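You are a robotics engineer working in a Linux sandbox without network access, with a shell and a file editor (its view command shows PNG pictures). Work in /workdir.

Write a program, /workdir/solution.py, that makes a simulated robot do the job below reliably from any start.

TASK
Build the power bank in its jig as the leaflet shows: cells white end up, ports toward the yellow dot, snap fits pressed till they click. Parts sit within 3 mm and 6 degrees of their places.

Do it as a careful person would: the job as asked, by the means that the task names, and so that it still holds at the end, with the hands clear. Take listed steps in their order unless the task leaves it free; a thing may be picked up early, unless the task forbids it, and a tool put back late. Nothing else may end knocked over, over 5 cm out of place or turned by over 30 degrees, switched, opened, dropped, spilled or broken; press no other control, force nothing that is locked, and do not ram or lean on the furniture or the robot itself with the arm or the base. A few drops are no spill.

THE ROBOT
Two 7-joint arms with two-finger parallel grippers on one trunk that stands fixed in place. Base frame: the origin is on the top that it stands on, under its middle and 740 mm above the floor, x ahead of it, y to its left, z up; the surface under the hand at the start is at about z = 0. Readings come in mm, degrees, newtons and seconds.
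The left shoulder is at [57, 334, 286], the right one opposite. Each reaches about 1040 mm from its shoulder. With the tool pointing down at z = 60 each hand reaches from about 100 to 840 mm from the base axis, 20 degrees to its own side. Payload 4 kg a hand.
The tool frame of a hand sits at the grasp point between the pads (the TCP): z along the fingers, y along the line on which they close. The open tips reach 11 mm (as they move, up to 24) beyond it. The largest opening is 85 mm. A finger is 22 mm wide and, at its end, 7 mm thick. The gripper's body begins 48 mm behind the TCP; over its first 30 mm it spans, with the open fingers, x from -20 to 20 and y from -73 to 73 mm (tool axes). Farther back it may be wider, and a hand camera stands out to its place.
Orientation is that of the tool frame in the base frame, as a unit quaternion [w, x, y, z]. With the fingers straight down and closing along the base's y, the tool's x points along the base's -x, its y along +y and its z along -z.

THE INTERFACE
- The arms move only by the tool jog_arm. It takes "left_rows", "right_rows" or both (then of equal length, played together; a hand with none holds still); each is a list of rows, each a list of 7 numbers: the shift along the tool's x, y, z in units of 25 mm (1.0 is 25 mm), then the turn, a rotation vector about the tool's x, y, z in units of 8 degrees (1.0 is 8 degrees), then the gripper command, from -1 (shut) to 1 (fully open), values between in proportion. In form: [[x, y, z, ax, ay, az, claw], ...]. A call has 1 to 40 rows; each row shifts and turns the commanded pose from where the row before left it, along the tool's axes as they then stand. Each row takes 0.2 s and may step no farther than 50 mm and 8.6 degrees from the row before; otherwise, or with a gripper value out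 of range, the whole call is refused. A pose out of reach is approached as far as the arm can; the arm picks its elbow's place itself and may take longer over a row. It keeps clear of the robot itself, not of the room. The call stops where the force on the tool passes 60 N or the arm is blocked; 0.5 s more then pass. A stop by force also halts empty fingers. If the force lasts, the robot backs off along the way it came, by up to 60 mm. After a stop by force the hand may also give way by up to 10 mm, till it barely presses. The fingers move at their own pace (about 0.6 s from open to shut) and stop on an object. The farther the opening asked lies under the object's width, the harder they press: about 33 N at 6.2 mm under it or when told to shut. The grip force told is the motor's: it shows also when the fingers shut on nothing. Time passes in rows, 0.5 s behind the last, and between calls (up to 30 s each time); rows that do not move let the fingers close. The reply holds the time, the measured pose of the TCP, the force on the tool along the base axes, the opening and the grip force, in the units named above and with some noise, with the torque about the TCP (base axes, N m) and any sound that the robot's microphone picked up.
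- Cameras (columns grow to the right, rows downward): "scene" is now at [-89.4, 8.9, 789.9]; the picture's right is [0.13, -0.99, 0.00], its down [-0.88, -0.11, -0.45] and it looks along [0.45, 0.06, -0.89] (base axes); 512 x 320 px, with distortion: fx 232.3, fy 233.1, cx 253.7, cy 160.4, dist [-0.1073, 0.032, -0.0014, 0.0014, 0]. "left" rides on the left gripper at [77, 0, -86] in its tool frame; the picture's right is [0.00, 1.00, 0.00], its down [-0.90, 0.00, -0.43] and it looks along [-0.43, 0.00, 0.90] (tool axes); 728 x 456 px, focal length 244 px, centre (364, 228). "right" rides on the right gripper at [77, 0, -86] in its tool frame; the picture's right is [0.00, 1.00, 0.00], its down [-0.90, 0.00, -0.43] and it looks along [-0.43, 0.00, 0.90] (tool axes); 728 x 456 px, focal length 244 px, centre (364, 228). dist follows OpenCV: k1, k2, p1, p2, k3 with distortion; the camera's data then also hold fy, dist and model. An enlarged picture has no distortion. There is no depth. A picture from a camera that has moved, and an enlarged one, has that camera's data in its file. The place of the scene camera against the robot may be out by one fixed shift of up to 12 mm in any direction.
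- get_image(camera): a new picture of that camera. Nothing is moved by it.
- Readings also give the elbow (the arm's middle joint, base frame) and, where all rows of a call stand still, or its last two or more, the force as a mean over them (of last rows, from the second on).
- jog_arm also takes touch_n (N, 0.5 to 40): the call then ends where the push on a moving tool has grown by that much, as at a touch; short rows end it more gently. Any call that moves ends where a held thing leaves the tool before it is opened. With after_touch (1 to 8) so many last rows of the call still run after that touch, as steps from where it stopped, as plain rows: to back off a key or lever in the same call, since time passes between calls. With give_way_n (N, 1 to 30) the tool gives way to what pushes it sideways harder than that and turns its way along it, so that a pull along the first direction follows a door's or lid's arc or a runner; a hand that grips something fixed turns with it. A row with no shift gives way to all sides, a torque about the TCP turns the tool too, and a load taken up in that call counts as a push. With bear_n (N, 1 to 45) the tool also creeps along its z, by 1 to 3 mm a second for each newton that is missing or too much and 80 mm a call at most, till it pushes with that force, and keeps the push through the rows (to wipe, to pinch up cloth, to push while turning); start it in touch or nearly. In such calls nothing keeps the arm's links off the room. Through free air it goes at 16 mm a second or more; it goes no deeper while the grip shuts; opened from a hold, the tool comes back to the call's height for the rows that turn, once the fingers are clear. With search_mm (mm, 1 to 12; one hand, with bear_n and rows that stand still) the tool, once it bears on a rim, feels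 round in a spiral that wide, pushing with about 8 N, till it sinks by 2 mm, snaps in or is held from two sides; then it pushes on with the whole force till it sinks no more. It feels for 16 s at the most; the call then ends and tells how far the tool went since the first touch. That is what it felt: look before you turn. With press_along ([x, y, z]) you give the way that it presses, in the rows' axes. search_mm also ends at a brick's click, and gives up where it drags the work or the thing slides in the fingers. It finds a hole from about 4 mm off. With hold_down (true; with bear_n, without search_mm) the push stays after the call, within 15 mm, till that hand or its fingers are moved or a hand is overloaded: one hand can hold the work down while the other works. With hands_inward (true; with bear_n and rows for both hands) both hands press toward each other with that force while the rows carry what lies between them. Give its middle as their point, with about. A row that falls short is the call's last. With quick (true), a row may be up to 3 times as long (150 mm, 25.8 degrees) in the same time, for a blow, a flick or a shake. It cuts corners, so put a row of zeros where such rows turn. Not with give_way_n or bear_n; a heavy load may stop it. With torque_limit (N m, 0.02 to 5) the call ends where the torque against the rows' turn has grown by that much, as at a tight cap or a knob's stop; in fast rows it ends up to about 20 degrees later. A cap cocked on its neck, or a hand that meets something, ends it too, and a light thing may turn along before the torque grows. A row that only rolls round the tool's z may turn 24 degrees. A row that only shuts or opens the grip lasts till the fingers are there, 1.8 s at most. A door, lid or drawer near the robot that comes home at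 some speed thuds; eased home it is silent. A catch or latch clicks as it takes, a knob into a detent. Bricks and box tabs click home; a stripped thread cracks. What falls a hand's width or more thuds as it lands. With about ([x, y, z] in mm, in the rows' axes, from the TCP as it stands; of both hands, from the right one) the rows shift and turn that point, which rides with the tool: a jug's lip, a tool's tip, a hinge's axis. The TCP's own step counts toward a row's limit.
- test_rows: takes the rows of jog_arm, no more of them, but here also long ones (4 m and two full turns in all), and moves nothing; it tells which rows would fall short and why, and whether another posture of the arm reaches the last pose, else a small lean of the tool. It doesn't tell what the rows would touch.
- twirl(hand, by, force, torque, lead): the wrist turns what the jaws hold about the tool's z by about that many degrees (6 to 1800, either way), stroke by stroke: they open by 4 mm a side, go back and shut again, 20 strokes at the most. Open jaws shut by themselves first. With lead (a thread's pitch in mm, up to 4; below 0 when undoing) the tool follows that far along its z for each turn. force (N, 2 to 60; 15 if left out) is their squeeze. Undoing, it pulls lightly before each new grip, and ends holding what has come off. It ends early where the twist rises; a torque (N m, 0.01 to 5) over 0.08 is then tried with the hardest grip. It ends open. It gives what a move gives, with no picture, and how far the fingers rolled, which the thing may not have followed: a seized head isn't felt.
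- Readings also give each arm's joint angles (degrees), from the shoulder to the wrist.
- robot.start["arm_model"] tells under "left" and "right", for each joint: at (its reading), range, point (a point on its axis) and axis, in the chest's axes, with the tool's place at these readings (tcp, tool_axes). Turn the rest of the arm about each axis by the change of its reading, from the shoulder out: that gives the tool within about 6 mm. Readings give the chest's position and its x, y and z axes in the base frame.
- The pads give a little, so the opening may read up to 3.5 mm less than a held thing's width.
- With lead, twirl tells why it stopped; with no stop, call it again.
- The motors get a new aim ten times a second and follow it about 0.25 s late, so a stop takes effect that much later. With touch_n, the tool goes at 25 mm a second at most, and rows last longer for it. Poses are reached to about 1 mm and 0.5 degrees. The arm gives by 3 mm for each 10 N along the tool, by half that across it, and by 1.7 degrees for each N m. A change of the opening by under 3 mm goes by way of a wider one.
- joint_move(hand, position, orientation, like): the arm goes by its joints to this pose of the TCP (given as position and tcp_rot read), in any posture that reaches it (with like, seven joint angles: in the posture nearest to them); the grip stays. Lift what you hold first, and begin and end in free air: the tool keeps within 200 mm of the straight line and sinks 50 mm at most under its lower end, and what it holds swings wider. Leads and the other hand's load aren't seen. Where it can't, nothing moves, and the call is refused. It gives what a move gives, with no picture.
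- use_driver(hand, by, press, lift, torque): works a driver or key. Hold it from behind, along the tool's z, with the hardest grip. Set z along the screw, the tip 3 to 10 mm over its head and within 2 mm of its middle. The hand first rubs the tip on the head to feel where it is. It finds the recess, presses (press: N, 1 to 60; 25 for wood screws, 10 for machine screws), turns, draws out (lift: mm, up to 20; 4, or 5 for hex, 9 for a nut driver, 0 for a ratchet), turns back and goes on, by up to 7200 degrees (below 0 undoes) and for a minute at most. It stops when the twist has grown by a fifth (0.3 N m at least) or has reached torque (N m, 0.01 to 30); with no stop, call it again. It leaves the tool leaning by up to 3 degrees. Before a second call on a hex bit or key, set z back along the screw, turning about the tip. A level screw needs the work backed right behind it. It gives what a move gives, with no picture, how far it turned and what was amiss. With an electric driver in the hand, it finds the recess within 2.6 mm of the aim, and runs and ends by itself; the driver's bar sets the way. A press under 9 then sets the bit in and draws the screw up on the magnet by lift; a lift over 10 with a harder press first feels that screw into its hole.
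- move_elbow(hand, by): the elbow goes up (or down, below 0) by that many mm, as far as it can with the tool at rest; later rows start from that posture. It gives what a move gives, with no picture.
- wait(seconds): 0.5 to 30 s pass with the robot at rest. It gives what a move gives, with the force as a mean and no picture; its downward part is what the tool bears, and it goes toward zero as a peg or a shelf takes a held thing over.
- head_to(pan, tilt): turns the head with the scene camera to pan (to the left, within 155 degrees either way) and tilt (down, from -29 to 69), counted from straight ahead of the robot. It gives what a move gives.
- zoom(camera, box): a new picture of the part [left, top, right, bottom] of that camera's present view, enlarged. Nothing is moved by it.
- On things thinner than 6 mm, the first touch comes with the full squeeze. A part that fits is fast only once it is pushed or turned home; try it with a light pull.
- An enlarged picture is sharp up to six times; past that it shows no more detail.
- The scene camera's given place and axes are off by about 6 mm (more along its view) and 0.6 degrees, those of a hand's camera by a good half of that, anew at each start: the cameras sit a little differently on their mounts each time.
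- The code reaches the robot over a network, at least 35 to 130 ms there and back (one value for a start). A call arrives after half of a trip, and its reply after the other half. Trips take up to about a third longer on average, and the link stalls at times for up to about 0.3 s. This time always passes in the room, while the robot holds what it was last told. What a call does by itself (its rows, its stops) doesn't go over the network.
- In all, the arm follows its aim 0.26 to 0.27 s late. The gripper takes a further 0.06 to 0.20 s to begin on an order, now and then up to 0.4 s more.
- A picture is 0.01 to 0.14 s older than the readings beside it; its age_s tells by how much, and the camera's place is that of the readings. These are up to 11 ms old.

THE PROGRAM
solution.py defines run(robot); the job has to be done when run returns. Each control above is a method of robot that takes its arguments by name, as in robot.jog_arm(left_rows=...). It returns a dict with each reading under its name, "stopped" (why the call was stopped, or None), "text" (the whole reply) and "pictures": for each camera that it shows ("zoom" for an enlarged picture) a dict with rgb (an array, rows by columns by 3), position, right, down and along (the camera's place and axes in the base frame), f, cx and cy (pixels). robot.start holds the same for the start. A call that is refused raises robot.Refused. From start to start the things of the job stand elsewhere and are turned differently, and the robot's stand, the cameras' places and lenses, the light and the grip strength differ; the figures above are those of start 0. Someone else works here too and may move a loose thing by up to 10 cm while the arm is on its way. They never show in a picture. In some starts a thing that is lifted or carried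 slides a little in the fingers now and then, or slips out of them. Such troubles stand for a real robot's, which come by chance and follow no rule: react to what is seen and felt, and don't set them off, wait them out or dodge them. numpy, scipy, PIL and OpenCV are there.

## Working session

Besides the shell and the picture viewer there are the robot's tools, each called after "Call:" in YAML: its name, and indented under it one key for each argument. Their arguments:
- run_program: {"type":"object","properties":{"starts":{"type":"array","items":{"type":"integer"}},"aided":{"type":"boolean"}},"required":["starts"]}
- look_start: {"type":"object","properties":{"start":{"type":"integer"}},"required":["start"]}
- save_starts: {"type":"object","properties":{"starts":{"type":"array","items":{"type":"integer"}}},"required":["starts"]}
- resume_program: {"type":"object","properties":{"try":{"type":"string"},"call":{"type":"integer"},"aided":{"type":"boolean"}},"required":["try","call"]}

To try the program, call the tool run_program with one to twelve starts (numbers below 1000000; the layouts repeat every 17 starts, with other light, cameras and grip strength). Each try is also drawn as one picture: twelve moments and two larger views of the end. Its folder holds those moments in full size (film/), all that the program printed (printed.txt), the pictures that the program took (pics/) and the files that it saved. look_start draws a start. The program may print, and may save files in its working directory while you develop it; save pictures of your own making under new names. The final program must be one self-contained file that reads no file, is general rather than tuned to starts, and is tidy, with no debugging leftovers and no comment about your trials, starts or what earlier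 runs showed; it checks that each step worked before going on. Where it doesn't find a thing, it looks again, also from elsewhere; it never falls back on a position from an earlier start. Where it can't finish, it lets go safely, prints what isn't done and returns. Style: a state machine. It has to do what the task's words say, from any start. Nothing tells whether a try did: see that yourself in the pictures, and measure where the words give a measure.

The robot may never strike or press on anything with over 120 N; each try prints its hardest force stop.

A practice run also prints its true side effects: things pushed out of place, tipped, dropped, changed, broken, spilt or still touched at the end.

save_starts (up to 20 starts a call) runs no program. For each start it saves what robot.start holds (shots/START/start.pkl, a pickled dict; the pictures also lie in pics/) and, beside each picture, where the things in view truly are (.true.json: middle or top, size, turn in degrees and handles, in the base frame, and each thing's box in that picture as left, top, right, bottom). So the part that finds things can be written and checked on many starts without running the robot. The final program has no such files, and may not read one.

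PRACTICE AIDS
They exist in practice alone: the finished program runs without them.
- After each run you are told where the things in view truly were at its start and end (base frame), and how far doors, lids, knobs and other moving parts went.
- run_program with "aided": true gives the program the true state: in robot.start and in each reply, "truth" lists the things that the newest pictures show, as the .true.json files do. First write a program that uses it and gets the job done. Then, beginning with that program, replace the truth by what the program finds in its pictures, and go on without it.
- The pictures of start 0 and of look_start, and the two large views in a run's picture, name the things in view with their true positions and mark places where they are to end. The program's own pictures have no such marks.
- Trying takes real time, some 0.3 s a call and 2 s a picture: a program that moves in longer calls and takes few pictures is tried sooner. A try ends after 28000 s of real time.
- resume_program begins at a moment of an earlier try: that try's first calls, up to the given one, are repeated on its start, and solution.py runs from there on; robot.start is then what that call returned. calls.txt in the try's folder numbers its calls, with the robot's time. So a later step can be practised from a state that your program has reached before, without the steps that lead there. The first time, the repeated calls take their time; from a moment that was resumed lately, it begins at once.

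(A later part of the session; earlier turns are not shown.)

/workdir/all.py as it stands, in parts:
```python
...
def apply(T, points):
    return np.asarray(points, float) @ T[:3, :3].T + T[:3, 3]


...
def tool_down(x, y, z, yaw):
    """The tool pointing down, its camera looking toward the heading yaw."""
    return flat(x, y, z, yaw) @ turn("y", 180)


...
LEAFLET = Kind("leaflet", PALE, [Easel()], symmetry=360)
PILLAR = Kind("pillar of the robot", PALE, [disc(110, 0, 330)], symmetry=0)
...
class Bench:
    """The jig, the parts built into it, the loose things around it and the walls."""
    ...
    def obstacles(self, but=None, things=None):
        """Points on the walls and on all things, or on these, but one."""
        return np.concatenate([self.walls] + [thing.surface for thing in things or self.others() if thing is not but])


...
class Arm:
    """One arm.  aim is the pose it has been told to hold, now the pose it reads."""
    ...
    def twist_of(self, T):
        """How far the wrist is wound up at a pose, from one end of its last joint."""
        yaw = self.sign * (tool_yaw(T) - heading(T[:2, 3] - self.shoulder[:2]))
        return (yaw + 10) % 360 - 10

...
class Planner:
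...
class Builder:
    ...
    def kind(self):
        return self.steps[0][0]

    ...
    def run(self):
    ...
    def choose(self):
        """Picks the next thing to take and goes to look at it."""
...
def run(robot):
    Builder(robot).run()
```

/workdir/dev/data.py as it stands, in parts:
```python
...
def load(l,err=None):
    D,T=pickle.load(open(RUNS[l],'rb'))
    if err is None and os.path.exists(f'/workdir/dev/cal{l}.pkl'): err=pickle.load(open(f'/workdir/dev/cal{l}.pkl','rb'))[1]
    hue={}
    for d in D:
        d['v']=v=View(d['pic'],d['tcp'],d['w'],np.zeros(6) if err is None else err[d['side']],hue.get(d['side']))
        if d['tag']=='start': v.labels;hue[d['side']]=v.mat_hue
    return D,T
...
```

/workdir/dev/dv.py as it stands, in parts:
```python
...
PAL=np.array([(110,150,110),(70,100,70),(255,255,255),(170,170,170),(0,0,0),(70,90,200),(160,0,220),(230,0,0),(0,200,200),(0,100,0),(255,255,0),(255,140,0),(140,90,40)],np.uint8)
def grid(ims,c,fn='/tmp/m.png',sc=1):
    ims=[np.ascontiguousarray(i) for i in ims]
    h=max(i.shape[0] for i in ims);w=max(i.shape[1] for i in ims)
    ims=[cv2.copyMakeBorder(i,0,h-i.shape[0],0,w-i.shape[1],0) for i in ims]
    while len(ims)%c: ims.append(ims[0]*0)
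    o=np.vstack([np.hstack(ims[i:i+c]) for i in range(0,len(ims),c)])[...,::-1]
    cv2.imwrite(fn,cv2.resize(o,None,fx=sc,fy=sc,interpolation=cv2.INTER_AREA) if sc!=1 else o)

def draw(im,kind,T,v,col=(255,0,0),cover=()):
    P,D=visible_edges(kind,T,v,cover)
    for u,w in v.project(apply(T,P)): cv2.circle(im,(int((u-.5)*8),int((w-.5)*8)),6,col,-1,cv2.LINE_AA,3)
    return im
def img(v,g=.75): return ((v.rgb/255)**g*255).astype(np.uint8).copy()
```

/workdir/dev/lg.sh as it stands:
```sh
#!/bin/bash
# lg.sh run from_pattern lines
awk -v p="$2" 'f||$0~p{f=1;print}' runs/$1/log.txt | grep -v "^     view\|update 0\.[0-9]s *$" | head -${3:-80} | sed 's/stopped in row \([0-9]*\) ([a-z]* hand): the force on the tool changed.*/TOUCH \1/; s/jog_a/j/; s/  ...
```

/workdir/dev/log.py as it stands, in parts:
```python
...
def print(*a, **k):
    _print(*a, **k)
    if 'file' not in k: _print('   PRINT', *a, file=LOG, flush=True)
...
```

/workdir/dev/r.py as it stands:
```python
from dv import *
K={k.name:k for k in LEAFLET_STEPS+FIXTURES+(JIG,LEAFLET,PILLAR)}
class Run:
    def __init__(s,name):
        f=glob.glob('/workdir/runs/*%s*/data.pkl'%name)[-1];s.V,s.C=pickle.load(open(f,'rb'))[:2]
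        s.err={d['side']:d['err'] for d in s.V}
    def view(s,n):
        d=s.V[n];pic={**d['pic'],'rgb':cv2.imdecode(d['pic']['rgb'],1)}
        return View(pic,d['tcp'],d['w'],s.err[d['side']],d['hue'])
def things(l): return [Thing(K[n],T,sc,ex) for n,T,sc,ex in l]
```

View /tmp/m.png

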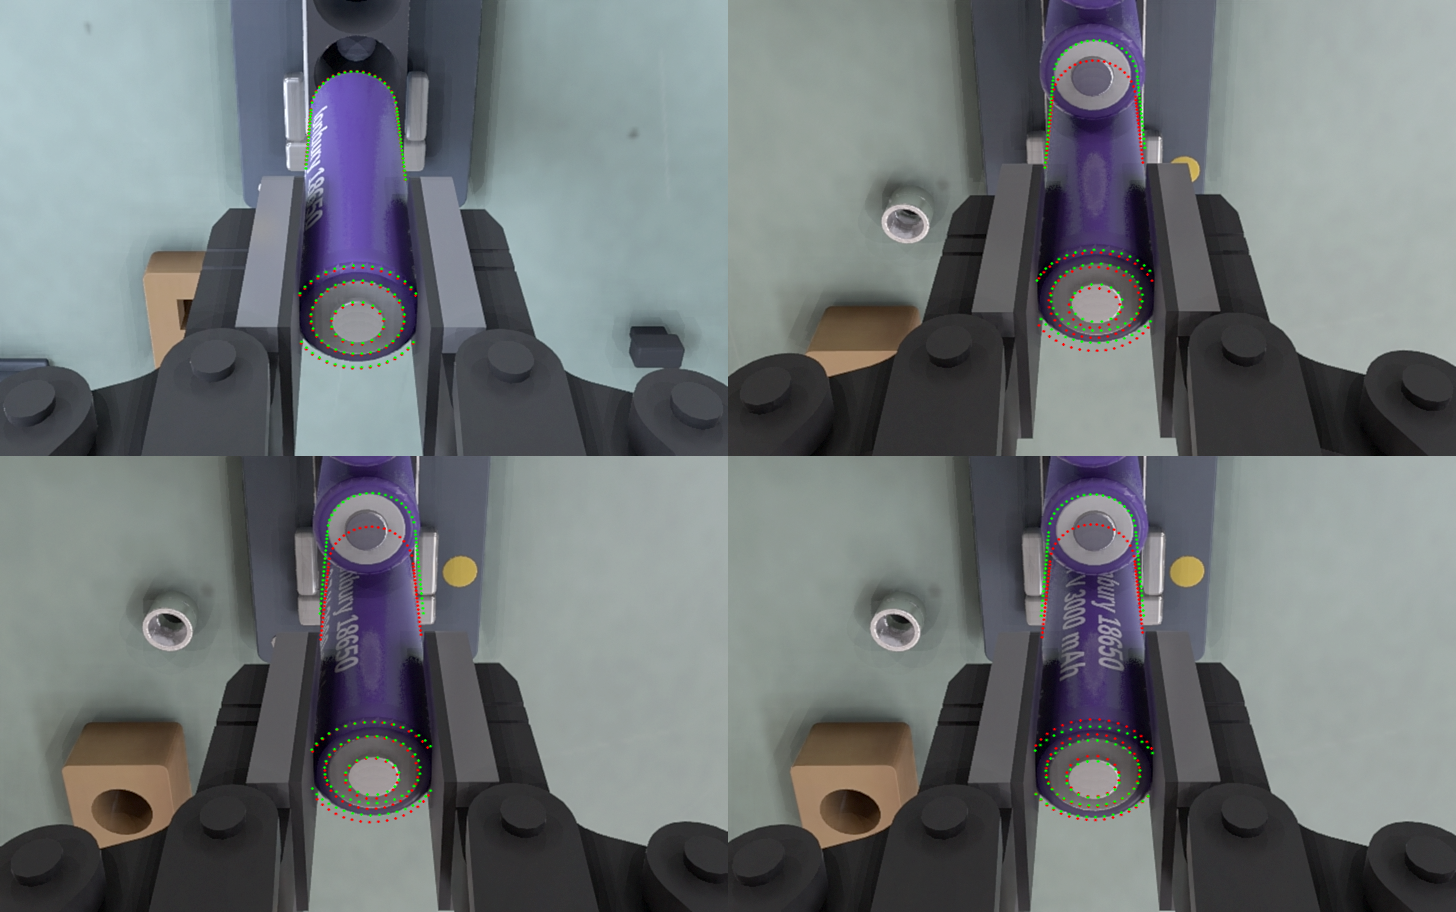

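```bash
cd /workdir; sed -n '183,192p;220,226p' runs/018_start43/log.txt | cut -c1-150; cat > dev/a.py <<'E'
from r import *
R=Run('018_start43');ims=[]
for c in R.C:
    if c[0]=='update' and c[1][0] in (20,24):
        v=R.view(c[1][0]);im=img(v);lab=PAL[v.labels]
        for t in things(c[2]):
            if t.kind not in(LEAFLET,PILLAR): draw(im,t.kind,t.pose,v)
        ims+=[im,lab]
grid(ims,2)
E
timeout 100 python3 dev/a.py
```

```text
CHOOSE cell@-31 t=223 real=305 cpu=66
     #129 226.2 r jog_a n=6  [363.5 276.9 175.9] w 30.0 F [ 0.4 -0.3  0.2]  
   grasp right cell [319.1 275.8  33. ] yaw 0.0 tilt 0.0 lvl 0.0 s 0.89 tool [319.06 275.82  66.34] yaw -90 lean -0 open 30 w 18.3 detours 0 cost 0
EXAMINE cell@-31 t=226 real=308 cpu=67
     view 24
   update 1.0s  
      + dust stopper [404.2 234.1   7. ] yaw 88.0 tilt 0.0 lvl 0.0 s 0.74
      + dust stopper [400.5 257.3   7. ] yaw 108.0 tilt 0.0 lvl 0.0 s 0.73 
     #132 229.7 r jog_a n=3  [319.  276.5 125.5] w 30.0 F [ 0.8 -0.2 -1. ]  
     #133 230.5 r joint n=0  [319.2 276.1 130.6] w 30.0 F [-0.6 -0.2 -0.1]  
   grasp right dust stopper [404.2 234.1   7. ] yaw 88.0 tilt 0.0 lvl 0.0 s 0.74 tool [404.16 234.09  31.4 ] yaw -92 lean -0 open 21 w 9.1 detours 1 c
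EXAMINE cell@-10 t=259 real=352 cpu=71
     view 28
   update 2.0s  
      + dust stopper [402.5 214.1   7. ] yaw 104.0 tilt 0.0 lvl 0.0 s 0.74 
     #158 264.1 r jog_a n=3  [404.6 234.3  78.2] w 21.1 F [ 0.4 -0.3 -0.3]  
     view 29
```

View /tmp/m.png

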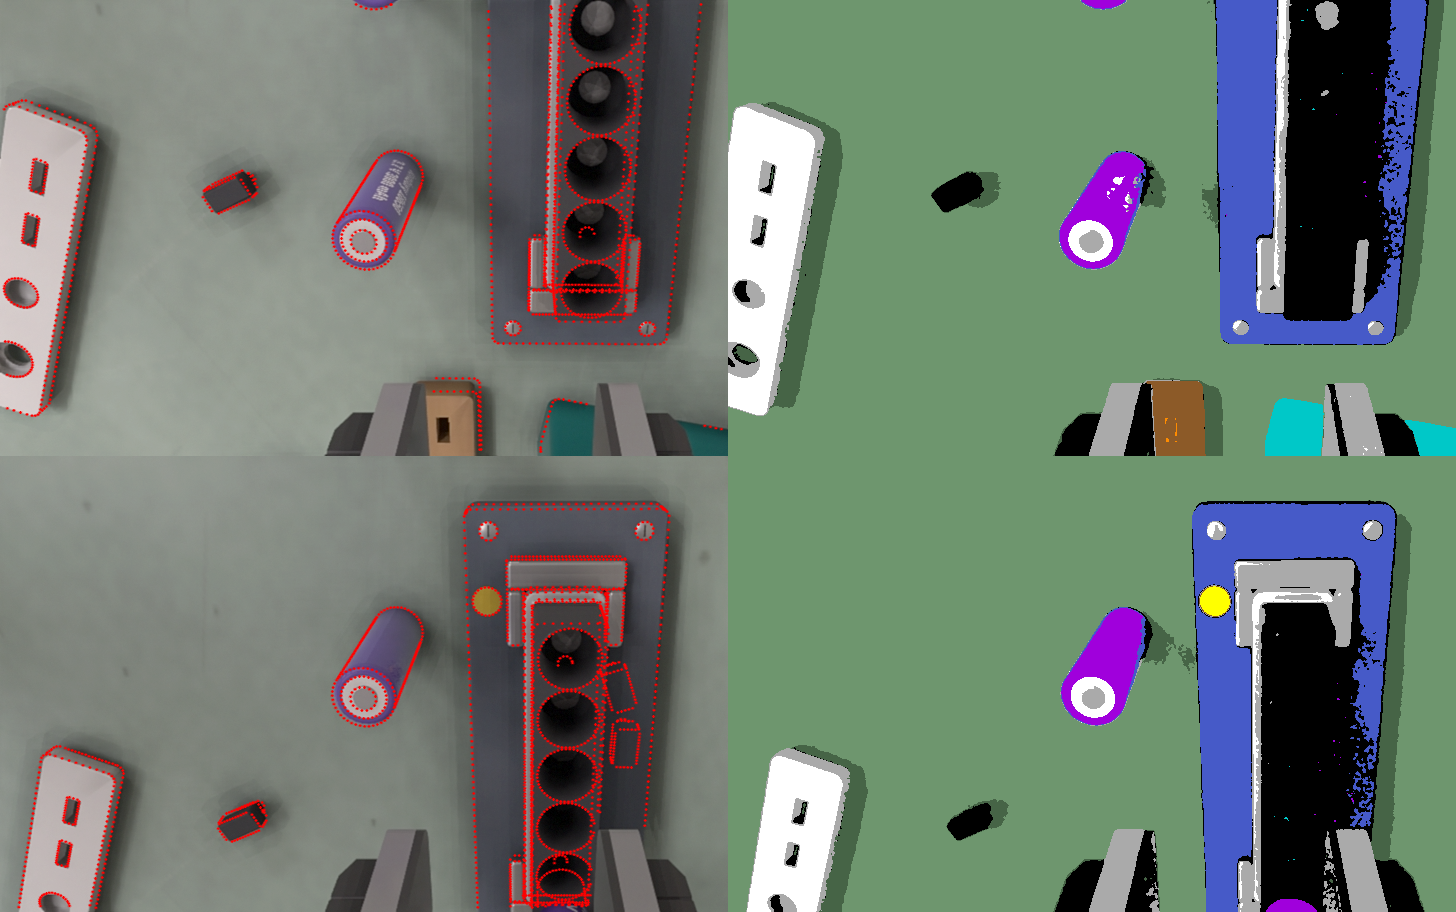

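```bash
cd /workdir; for d in runs/01[2348]_*; do echo $d $(stat -c '%y' $d/solution.py $d/calls.txt $d/film.png $d/data.pkl $d/pics/$(ls $d/pics | head -1) 2>/dev/null | cut -c12-19 | tr '\n' ' ') $(tail -1 $d/calls.txt | cut -c1-60); done; nproc; cat /sys/fs/cgroup/cpu.max 2>/dev/null; free -m; du -sh runs; df -h /workdir | tail -1
```

```text
runs/012_start17 18:56:11 00:00:00 00:00:00 18:59:32 00:00:00 115 164.3 s zoom
runs/012_start2 18:56:12 00:00:00 00:00:00 18:59:27 00:00:00 116 149.4 s zoom
runs/013_start18 19:03:30 00:00:00 00:00:00 19:07:02 00:00:00 111 149.0 s zoom
runs/013_start20 19:04:00 00:00:00 00:00:00 19:07:34 00:00:00 111 155.2 s zoom
runs/013_start21 19:03:30 00:00:00 00:00:00 19:06:46 00:00:00 106 127.2 s zoom
runs/013_start22 19:03:57 00:00:00 00:00:00 19:07:14 00:00:00 106 137.0 s zoom
runs/013_start23 19:03:28 00:00:00 00:00:00 19:06:45 00:00:00 106 130.5 s zoom
runs/013_start24 19:03:59 00:00:00 00:00:00 19:07:53 00:00:00 125 167.2 s zoom
runs/013_start26 19:03:28 00:00:00 00:00:00 19:07:07 00:00:00 111 149.2 s zoom
runs/013_start27 19:03:59 00:00:00 00:00:00 19:07:31 00:00:00 114 154.0 s zoom
runs/014_start25 19:09:45 00:00:00 00:00:00 19:12:43 00:00:00 107 146.9 s zoom
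runs/014_start28 19:09:18 00:00:00 00:00:00 19:12:11 00:00:00 103 133.3 s zoom
runs/014_start29 19:09:21 00:00:00 00:00:00 00:00:00 85 118.5 s jog_arm
runs/014_start30 19:09:19 00:00:00 00:00:00 19:12:06 00:00:00 97 128.1 s zoom
runs/014_start31 19:09:43 00:00:00 00:00:00 19:12:33 00:00:00 102 137.6 s zoom
runs/014_start32 19:09:19 00:00:00 00:00:00 19:12:24 00:00:00 110 140.4 s zoom
runs/014_start33 19:09:43 00:00:00 00:00:00 19:13:19 00:00:00 127 198.5 s zoom
runs/018_start34 22:15:55 00:00:00 00:00:00 22:47:09 00:00:00 661 1179.0 s zoom
runs/018_start43 22:15:56 00:00:00 00:00:00 00:17:22 00:00:00 1078 3815.6 s jog_arm
2
               total        used        free      shared  buff/cache   available
Mem:            3987         359        3558          13         302        3627
Swap:              0           0           0
1.1G	runs
/dev/vda        252G  2.8G   79G   4% /
```

```bash
cd /workdir; dev/lg.sh 018_start43 "^CHOOSE cell@-10 t=320" 75 | grep -v " n=[0-9]* \[" ; dev/lg.sh 018_start43 "^CHOOSE top cap" 95 | grep -v "^ #[0-9]* [0-9.]* [lr] joint"
```

```text
CHOOSE cell@-10 t=320
 grasp left cell [519.1 516.5 33. ] lvl 0.0 s 0.86 tool [519.06 516.52 66.34] yaw -180 lean -0 open 30 w 18.3 detours 0 cost 10
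EXAMINE cell@-10 t=341
 measure case 28 cell [519.1 516.5 33. ] lvl 0.0 s 0.86 -> cell [520.8 515.3 33. ] lvl 0.0 s 0.89 0.9s
 grasp left cell [520.8 515.3 33. ] lvl 0.0 s 0.89 tool [520.82 515.26 66.34] yaw -180 lean -0 open 30 w 18.3 detours 0 cost -57
TAKE cell@-10 t=345
 #200 351.4 l j n=11 {'t': 5} [520.9 515.8 66.7] w 30.3 F [1.3 0.6 0.1] 
CARRY cell@-10 t=354
 held case 29 cell moved [ 1.15 -0.04 0.57] [ 0. 3.86 -0. ] support 0.86 n 145 0.9s
 goal [379.98 219.92 27. ] tool z 94.30
INSERT cell@-10 t=360
 #208 363.8 l j n=19 {'t': 3} [379.4 219.5 113.1] w 18.4 F [0. 0.4 0. ] HEARD snap TOUCH 6
 #209 367.0 l j n=13 {'bear_n': 7} [380.2 219.6 112.9] w 18.4 F [ 0.4 -1.4 5.5] 
 PRINT INSERT: the cell stops 18.6 mm short of its seat
CARRY cell@-10 t=368
 held case 30 cell moved [ 0.14 -0.09 -0.08] [0. 0.55 0. ] support 0.85 n 146 0.8s
 goal [379.98 219.92 27. ] tool z 94.23
INSERT cell@-10 t=372
 #218 375.9 l j n=19 {'t': 3} [380.4 220.8 113.3] w 18.4 F [ 0.4 -1.4 0.3] TOUCH 5
 #219 379.1 l j n=13 {'bear_n': 7} [380.2 220.7 113.2] w 18.4 F [0.6 0. 4.9] 
 #220 387.7 l j n=6 {'bear_n': 8, 'search_mm': 3} [380.4 215.2 94.7] w 18.4 F [0. 0.7 0.2] stopped in row 6 (left hand): it sank and bears again, or is held fro
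INSPECT cell@-10 t=391
ADVANCE cell@-10 t=392
CHOOSE cell@10 t=392
 grasp left cell [401.5 495.1 33. ] lvl 0.0 s 0.79 tool [401.49 495.14 66.34] yaw -180 lean -0 open 30 w 18.3 detours 0 cost -2
EXAMINE cell@10 t=404
 update 1.5s 
 + torch reflector [454.1 435.2 5.5] lvl 0.0 s 0.94 
 measure case 32 cell [401.5 495.1 33. ] lvl 0.0 s 0.79 -> cell [401.6 495.6 33. ] lvl 0.0 s 0.84 0.8s
 grasp left cell [401.6 495.6 33. ] lvl 0.0 s 0.84 tool [401.56 495.57 66.34] yaw -180 lean -0 open 30 w 18.3 detours 0 cost -45
TAKE cell@10 t=409
 #235 415.3 l j n=11 {'t': 5} [401.7 495.5 67.5] w 29.8 F [-0.8 -0.2 0.1] 
CARRY cell@10 t=418
 held case 33 cell moved [ 0.92 -0.01 0.13] [ 0. 0.59 -0. ] support 0.82 n 145 1.0s
 goal [379.97 240.32 27. ] tool z 94.63
INSERT cell@10 t=424
 #243 428.2 l j n=19 {'t': 3} [380.3 240.7 112.3] w 18.3 F [ 0.3 -0.9 -0.2] TOUCH 7
 #244 431.4 l j n=13 {'bear_n': 7} [380.2 240.2 94.8] w 18.3 F [-0.6 -0.6 6.2] 
INSPECT cell@10 t=435
ADVANCE cell@10 t=436
CHOOSE cell@31 t=436
 grasp left cell [461. 439.8 33. ] lvl 0.0 s 0.62 tool [461.02 439.77 66.34] yaw -180 lean -0 open 30 w 18.3 detours 0 cost 5
EXAMINE cell@31 t=451
 update 1.6s 
 + cell [458.3 438.7 33. ] lvl 0.0 s 0.66 
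 - cell [461. 439.8 33. ] lvl 0.0 s 0.62
CHOOSE top cap@0 t=753
 #421 772.3 r j n=9 [203. 146. 114.9] w 40.3 F [ 0.5 0.7 -0.4] HEARD pop 
 PRINT CHOOSE: the right arm fell short by 12 mm and 1 degrees
 #422 773.6 r j n=3 [204. 145.5 144.8] w 40.3 F [-0.9 0.1 -0.4] 
CHOOSE top cap@0 t=774
 #424 791.3 r j n=3 [212.3 147.8 123.1] w 40.3 F [-0.3 -0.4 0.1] 
 grasp right top cap [169. 166.1 5. ] yaw 67.5 s 0.74 tool [169.04 166.14 27.8 ] yaw -113 lean -0 open 40 w 27.9 detours 0 cost -4
EXAMINE top cap@0 t=791
 #427 794.1 r j n=3 [171.8 165.5 73.2] w 40.3 F [0.9 0.8 0.7] 
 measure case 55 top cap [169. 166.1 5. ] yaw 67.5 s 0.74 -> top cap [168.7 165.8 5. ] yaw 67.3 s 0.90 3.2s
 grasp right top cap [168.7 165.8 5. ] yaw 67.3 s 0.90 tool [168.74 165.79 27.8 ] yaw -113 lean -0 open 40 w 27.9 detours 0 cost -53
TAKE top cap@0 t=796
 #431 800.0 r j n=1 [168.7 166.2 74.2] w 40.3 F [-0.3 -0.3 0.3] 
 #432 801.0 r j n=2 [168.7 165.9 40.7] w 40.3 F [-0.1 -0.5 -0.3] 
 #433 802.6 r j n=5 {'t': 5} [169. 165.9 28.2] w 40.3 F [-0.7 -0.4 -0.3] 
 #434 803.9 r j n=2 [169. 165.8 28.4] w 27.8 F [ 0. -0.9 0.2] 
 #435 805.1 r j n=3 [169.4 165.9 52. ] w 27.8 F [-1. -0.2 0.1] 
CARRY top cap@0 t=805
 #437 809.0 r j n=15 [380.2 230.1 153.9] w 27.8 F [-0.1 -0.1 -0.6] 
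 held case 56 top cap moved [-0.18 -0.22 -0.22] [-0. 0.12 -0.03] support 0.98 n 251 1.5s
 goal [379.98 230.12 108.1 ] tool z 136.08
INSERT top cap@0 t=810
 #440 812.5 r j n=1 [380.2 229.5 142. ] w 27.8 F [-0.3 -0.1 -0.1] 
 #442 815.2 r j n=6 {'t': 3} [380.7 230.9 137.6] w 27.8 F [-0.2 -0.1 0.2] HEARD snap TOUCH 6
 #443 816.4 r j n=2 [380.8 231. 138.4] w 36.9 F [ 0. -0.5 -1.2] 
 #444 817.4 r j n=2 [380.7 231. 151.7] w 36.9 F [-0.9 -0.4 0. ] 
PRESS top cap@0 t=817
 #445 818.7 r j n=2 [380.6 231. 151.6] w 0.0 F [ 0.3 -0.6 -0.1] 
 #446 819.5 r j n=1 [379.5 236.5 148.2] w 0.0 F [-1.1 0.2 -0.3] 
 #447 821.3 r j n=7 {'t': 2} [379.7 237. 143.4] w 0.0 F [0.2 0.4 1. ] TOUCH 6
 #448 823.1 r j n=6 {'bear_n': 24} [379.5 237.3 142.1] w 0.0 F [-1. -1. 22.9] HEARD snap 
 #449 823.8 r j n=1 [378.9 236.1 142.1] w 0.0 F [ 0.4 1.3 12.2] 
 #450 825.0 r j n=3 [378.5 183.5 142.4] w 0.0 F [-1.2 5.8 13. ] HEARD pop 
 #452 827.6 r j n=7 {'t': 2} [380.4 180.9 143.2] w 0.0 F [-0.4 -0.5 0.1] TOUCH 6
 #453 829.4 r j n=6 {'bear_n': 24} [380.3 180.6 141.6] w 0.0 F [-0.7 -1.9 23.4] HEARD snap 
 #454 830.1 r j n=1 [379.4 179.4 142. ] w 0.0 F [ 1.2 0.8 11.1] 
 #455 831.5 r j n=4 [381.6 273.8 147.3] w 0.0 F [ -0.5 -10.4 24.4] HEARD pop 
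 #457 834.3 r j n=7 {'t': 2} [381.1 280.4 143.2] w 0.0 F [ 0.1 -0.2 0.6] TOUCH 6
 #458 836.2 r j n=6 {'bear_n': 24} [381.5 282.3 141.7] w 0.0 F [ 0.3 -1.3 23.2] 
 #459 836.9 r j n=1 [380.9 281.8 142. ] w 0.0 F [-0.5 -0.1 14. ] 
 press home z 141.90 ['snap', 'snap', 'pop', 'snap', 'pop']
ADVANCE top cap@0 t=837
CHOOSE torch lens@-40 t=837
 #461 856.8 r j n=17 [ 316.5 -110.6 109.3] w 27.9 F [ 0.6 1.1 -0.6] 
 PRINT CHOOSE: the right arm fell short by 15 mm and 1 degrees
 #462 858.0 r j n=3 [ 318.4 -110.2 139.5] w 27.9 F [-0.3 0.8 -0.4] 
CHOOSE torch lens@-40 t=858
 #464 875.9 r j n=3 [ 318.6 -107.4 124.5] w 27.9 F [-0.4 0.7 -0.5] 
 grasp right torch lens [276. -90.1 4.5] lvl 0.0 s 0.96 tool [275.99 -90.15 29.2 ] yaw -112 lean -0 open 28 w 15.9 detours 0 cost -6
EXAMINE torch lens@-40 t=876
 #467 879.0 r j n=3 [276.8 -90.1 72.9] w 27.9 F [-0.9 -0.5 0.1] 
 measure case 58 torch lens [276. -90.1 4.5] lvl 0.0 s 0.96 -> torch lens [276.5 -88.8 4.5] lvl 0.0 s 0.92 0.5s
 grasp right torch lens [276.5 -88.8 4.5] lvl 0.0 s 0.92 tool [276.46 -88.77 29.2 ] yaw -112 lean -0 open 28 w 15.9 detours 0 cost -45
TAKE torch lens@-40 t=880
 #470 881.5 r j n=1 [277.8 -88.5 73.1] w 27.9 F [ 0.4 -0.3 0.4] 
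 #471 882.5 r j n=2 [276.4 -89.9 40.8] w 27.9 F [ 0.2 0.4 -0.1] 
 #473 884.8 r j n=5 {'t': 5} [275.6 -88. 29.6] w 27.9 F [-0.2 0.5 0.2] 
 #474 886.2 r j n=2 [275.6 -88.1 29.6] w 15.6 F [-0.7 -0.7 -0.2] 
 #475 887.6 r j n=4 [276.9 -88.6 53.2] w 15.6 F [-0.7 0.4 0.2] 
CARRY torch lens@-40 t=888
 #477 891.8 r j n=17 [381.9 188.5 163.7] w 15.6 F [-0.7 0.3 -0.4] 
 held case 59 torch lens moved [-5.75 -0.18 6.88] [-0. 2.91 -0. ] support 1.00 n 47 0.3s
 goal [380. 190.12 113.9 ] tool z 150.06
INSERT torch lens@-40 t=894
 #481 894.7 r j n=1 [380.2 196.9 156.7] w 15.6 F [-0.3 -0.6 0.1] 
 #482 896.7 r j n=7 {'t': 3} [380.4 198.2 148.8] w 15.6 F [ 0.7 -0.1 1. ] 
 #483 898.1 r j n=2 [380.4 198.1 148.3] w 24.6 F [ 0.7 -0.2 0.6] 
 #484 898.9 r j n=1 [379.8 197.9 159. ] w 24.6 F [ 0.2 -0.6 0.7] 
PRESS torch lens@-40 t=899
 #485 900.0 r j n=2 [379.7 197.9 159.3] w 0.0 F [-0.6 0.5 0.4] 
 #486 900.8 r j n=1 [380.1 192.4 152.4] w 0.0 F [-0.3 0.3 -0.2] 
 #488 903.0 r j n=7 {'t': 2} [380.4 191.2 151.8] w 0.0 F [-0.8 0.8 1.2] TOUCH 4
 #489 904.8 r j n=6 {'bear_n': 12} [380.9 191.2 146.5] w 0.0 F [-0.6 0.7 8.1] HEARD snap 
 #490 905.7 r j n=1 [380.6 190.3 148.2] w 0.0 F [ 0.1 -0.6 -0.6] 
 press home z 146.70 ['snap']
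ADVANCE torch lens@-40 t=906
CHOOSE button@-8 t=906
 #492 924.6 r j n=13 [191.2 -18.1 118.5] w 23.9 F [ 0.9 -0.3 -0.4] 
 grasp right button [146.4 -18.5 4.5] lvl 0.0 s 0.79 tool [146.44 -18.48 29.2 ] yaw -90 lean -0 open 24 w 11.9 detours 0 cost 4
EXAMINE button@-8 t=925
 #495 927.2 r j n=3 [145.2 -19.5 67.8] w 23.9 F [-0.2 -0.1 -1.1] 
 measure case 61 button [146.4 -18.5 4.5] lvl 0.0 s 0.79 -> button [166.6 -41.1 4.5] lvl 0.0 s 0.21 0.9s
 PRINT The button is not where it was seen.
 #499 931.1 r j n=2 [147. -19.3 163.9] w 23.9 F [-0.1 -0.4 0.4] 
 update 1.4s 
 + button [52.6 -0.7 4.5] lvl 0.0 s 0.77 
 - button [146.4 -18.5 4.5] lvl 0.0 s 0.79
```

```bash
cd /workdir; cat >> dev/r.py <<'E'
class Fake:
    class Refused(Exception): pass
    n=0
    def test_rows(s,**k): Fake.n+=1;return {'text':'every row is in reach'}
def builder(R,case,layout):
    th=things(R.C[case][2]);V=[R.view(n) for n,d in enumerate(R.V) if d['state']=='survey' and d['tcp'][2]>350 and d['call']]
    up=Bench.update;Bench.update=lambda *a:None;B=Bench(th[0],V);Bench.update=up
    rest=th[5:];B.built=[t for t in rest if t.score==1.0 and not t.examined];B.loose=[t for t in rest if t not in B.built]
    f=Fake();f.start=pickle.load(open(f'/workdir/shots/{layout}/start.pkl','rb'));b=Builder(f);b.bench=B;b.planner=Planner(B,b.arms);b.steps=b.steps[len(B.built):]
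    for a in b.arms: b.stations[a]=a.aim=tool_down(340,B.plate[1,3]+437*a.sign,364,90*a.sign);a.present_twist=lambda a=a:a.twist_of(a.aim)
    return b
E
cat > dev/a.py <<'E'
from r import *
import cProfile,pstats
R=Run('018_start43')
_,(n,),name,held,new=R.C[59];v=R.view(n);k=K[name]
im=img(v);draw(im,k,v.tool@held,v,(255,0,0));draw(im,k,v.tool@new,v,(0,255,0));grid([img(v),im],2)
print(apply(v.tool@held,k.middle),apply(v.tool@new,k.middle),[t for t in R.V[n]['truth'] if 'lens' in t['name']])
b=builder(R,54,9);a=b.arms[1];b.arm=a;a.aim=tool_down(204,145,144,-113);Arm.follow=lambda *a:None
print(b.kind.name,len(b.bench.obstacles()),len(b.bench.walls))
cProfile.run('b.choose()','/tmp/prof');pstats.Stats('/tmp/prof').sort_stats('cumtime').print_stats(14)
E
timeout 200 python3 dev/a.py | cut -c1-200
```

```text
[380.4  190.36 137.5 ] [380.27 185.08 130.61] [{'name': 'yellow torch lens', 'centre': [380.0, 189.0, 137.0], 'size': [16.0, 16.0, 9.0], 'yaw': -113.0, 'tilt': 1, 'foot_top_z': [133.0, 142.0]}]
top cap 31245 5260
Tue Dec 22 00:24:57 2026    /tmp/prof

         173130 function calls (172994 primitive calls) in 12.459 seconds

   Ordered by: cumulative time
   List reduced from 218 to 14 due to restriction <14>

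   ncalls  tottime  percall  cumtime  percall filename:lineno(function)
        1    0.000    0.000   12.459   12.459 {built-in method builtins.exec}
        1    0.000    0.000   12.459   12.459 <string>:1(<module>)
        1    0.000    0.000   12.459   12.459 /workdir/all.py:1586(choose)
        2    0.000    0.000   12.433    6.216 /workdir/all.py:1590(<genexpr>)
        8    0.010    0.001   12.426    1.553 /workdir/all.py:1368(grasps)
      322    0.029    0.000   12.191    0.038 /workdir/all.py:1385(_check)
     1333    0.012    0.000   11.937    0.009 /workdir/all.py:1334(room_for)
     2713    0.010    0.000   11.811    0.004 {built-in method builtins.min}
     1932    0.007    0.000   11.801    0.006 /workdir/all.py:1391(<genexpr>)
     1377    7.780    0.006   11.289    0.008 /workdir/all.py:956(distance_to_boxes)
        5    0.000    0.000    7.934    1.587 /workdir/all.py:1614(grasps_of)
  373/244    0.000    0.000    4.506    0.018 {built-in method builtins.next}
        5    0.000    0.000    4.499    0.900 /workdir/all.py:1602(next_things)
        3    0.000    0.000    4.494    1.498 /workdir/all.py:1612(<genexpr>)
```

View /tmp/m.png

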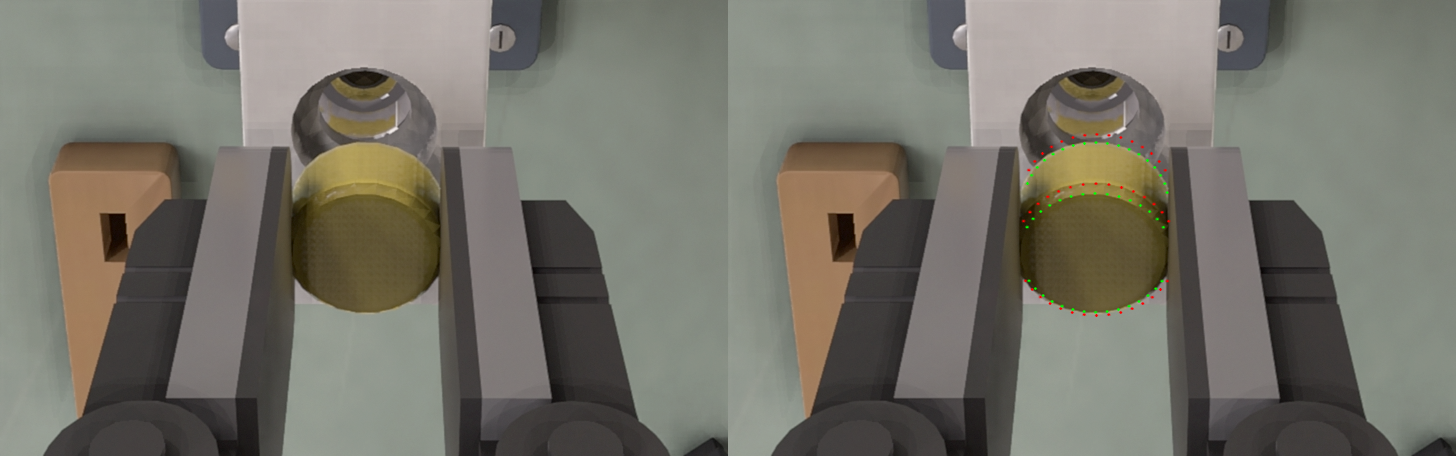

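```bash
cd /workdir; grep -n -B8 -A3 "upper arm" runs/018_start34/log.txt | cut -c1-220 | head -30; ls runs/018_start34/film; grep -n "^5[5-7][0-9] " runs/018_start34/calls.txt | head -5
```

```text
740-     #547 923.2 r jog_a n=12  [496.2 139.6 287.5] w 40.3 F [ 0.7  0.  -0.8]  
741-     view 82
742-   update 2.5s   
743-   update 0.5s (12.0,)  
744-   update 0.4s (np.float64(109.8),)  
745-   update 0.6s (np.float64(111.2),)  
746-CHOOSE top cap@0 t=924 real=1512 cpu=167
747-SEARCH top cap@0 t=924 real=1512 cpu=167
748:     #551 934.2 r jog_a n=22  [ 255.9 -318.1  288.8] w 40.3 F [ 0.1 -0.2 -0.1]  stopped in row 21 (right hand): the arm was blocked (upper arm on something outside); the commanded pose is now the measured one
749:   PRINT SEARCH: stopped in row 21 (right hand): the arm was blocked (upper arm on something outside); the commanded pose is now the measured one
750-     #552 935.0 r jog_a n=1  [ 255.7 -318.2  293.5] w 40.3 F [-0.1  0.1 -0.5]  
751-CHOOSE top cap@0 t=935 real=1522 cpu=167
752-SEARCH top cap@0 t=935 real=1522 cpu=167
00_0s.png
01_37s.png
02_102s.png
03_146s.png
04_207s.png
05_289s.png
06_366s.png
07_509s.png
08_701s.png
09_864s.png
10_1013s.png
11_1179s.png
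550:550 928.8 s test_rows
551:551 934.2 s jog_arm
552:552 935.0 s jog_arm
553:553 935.2 s test_rows
554:554 938.0 s jog_arm
```

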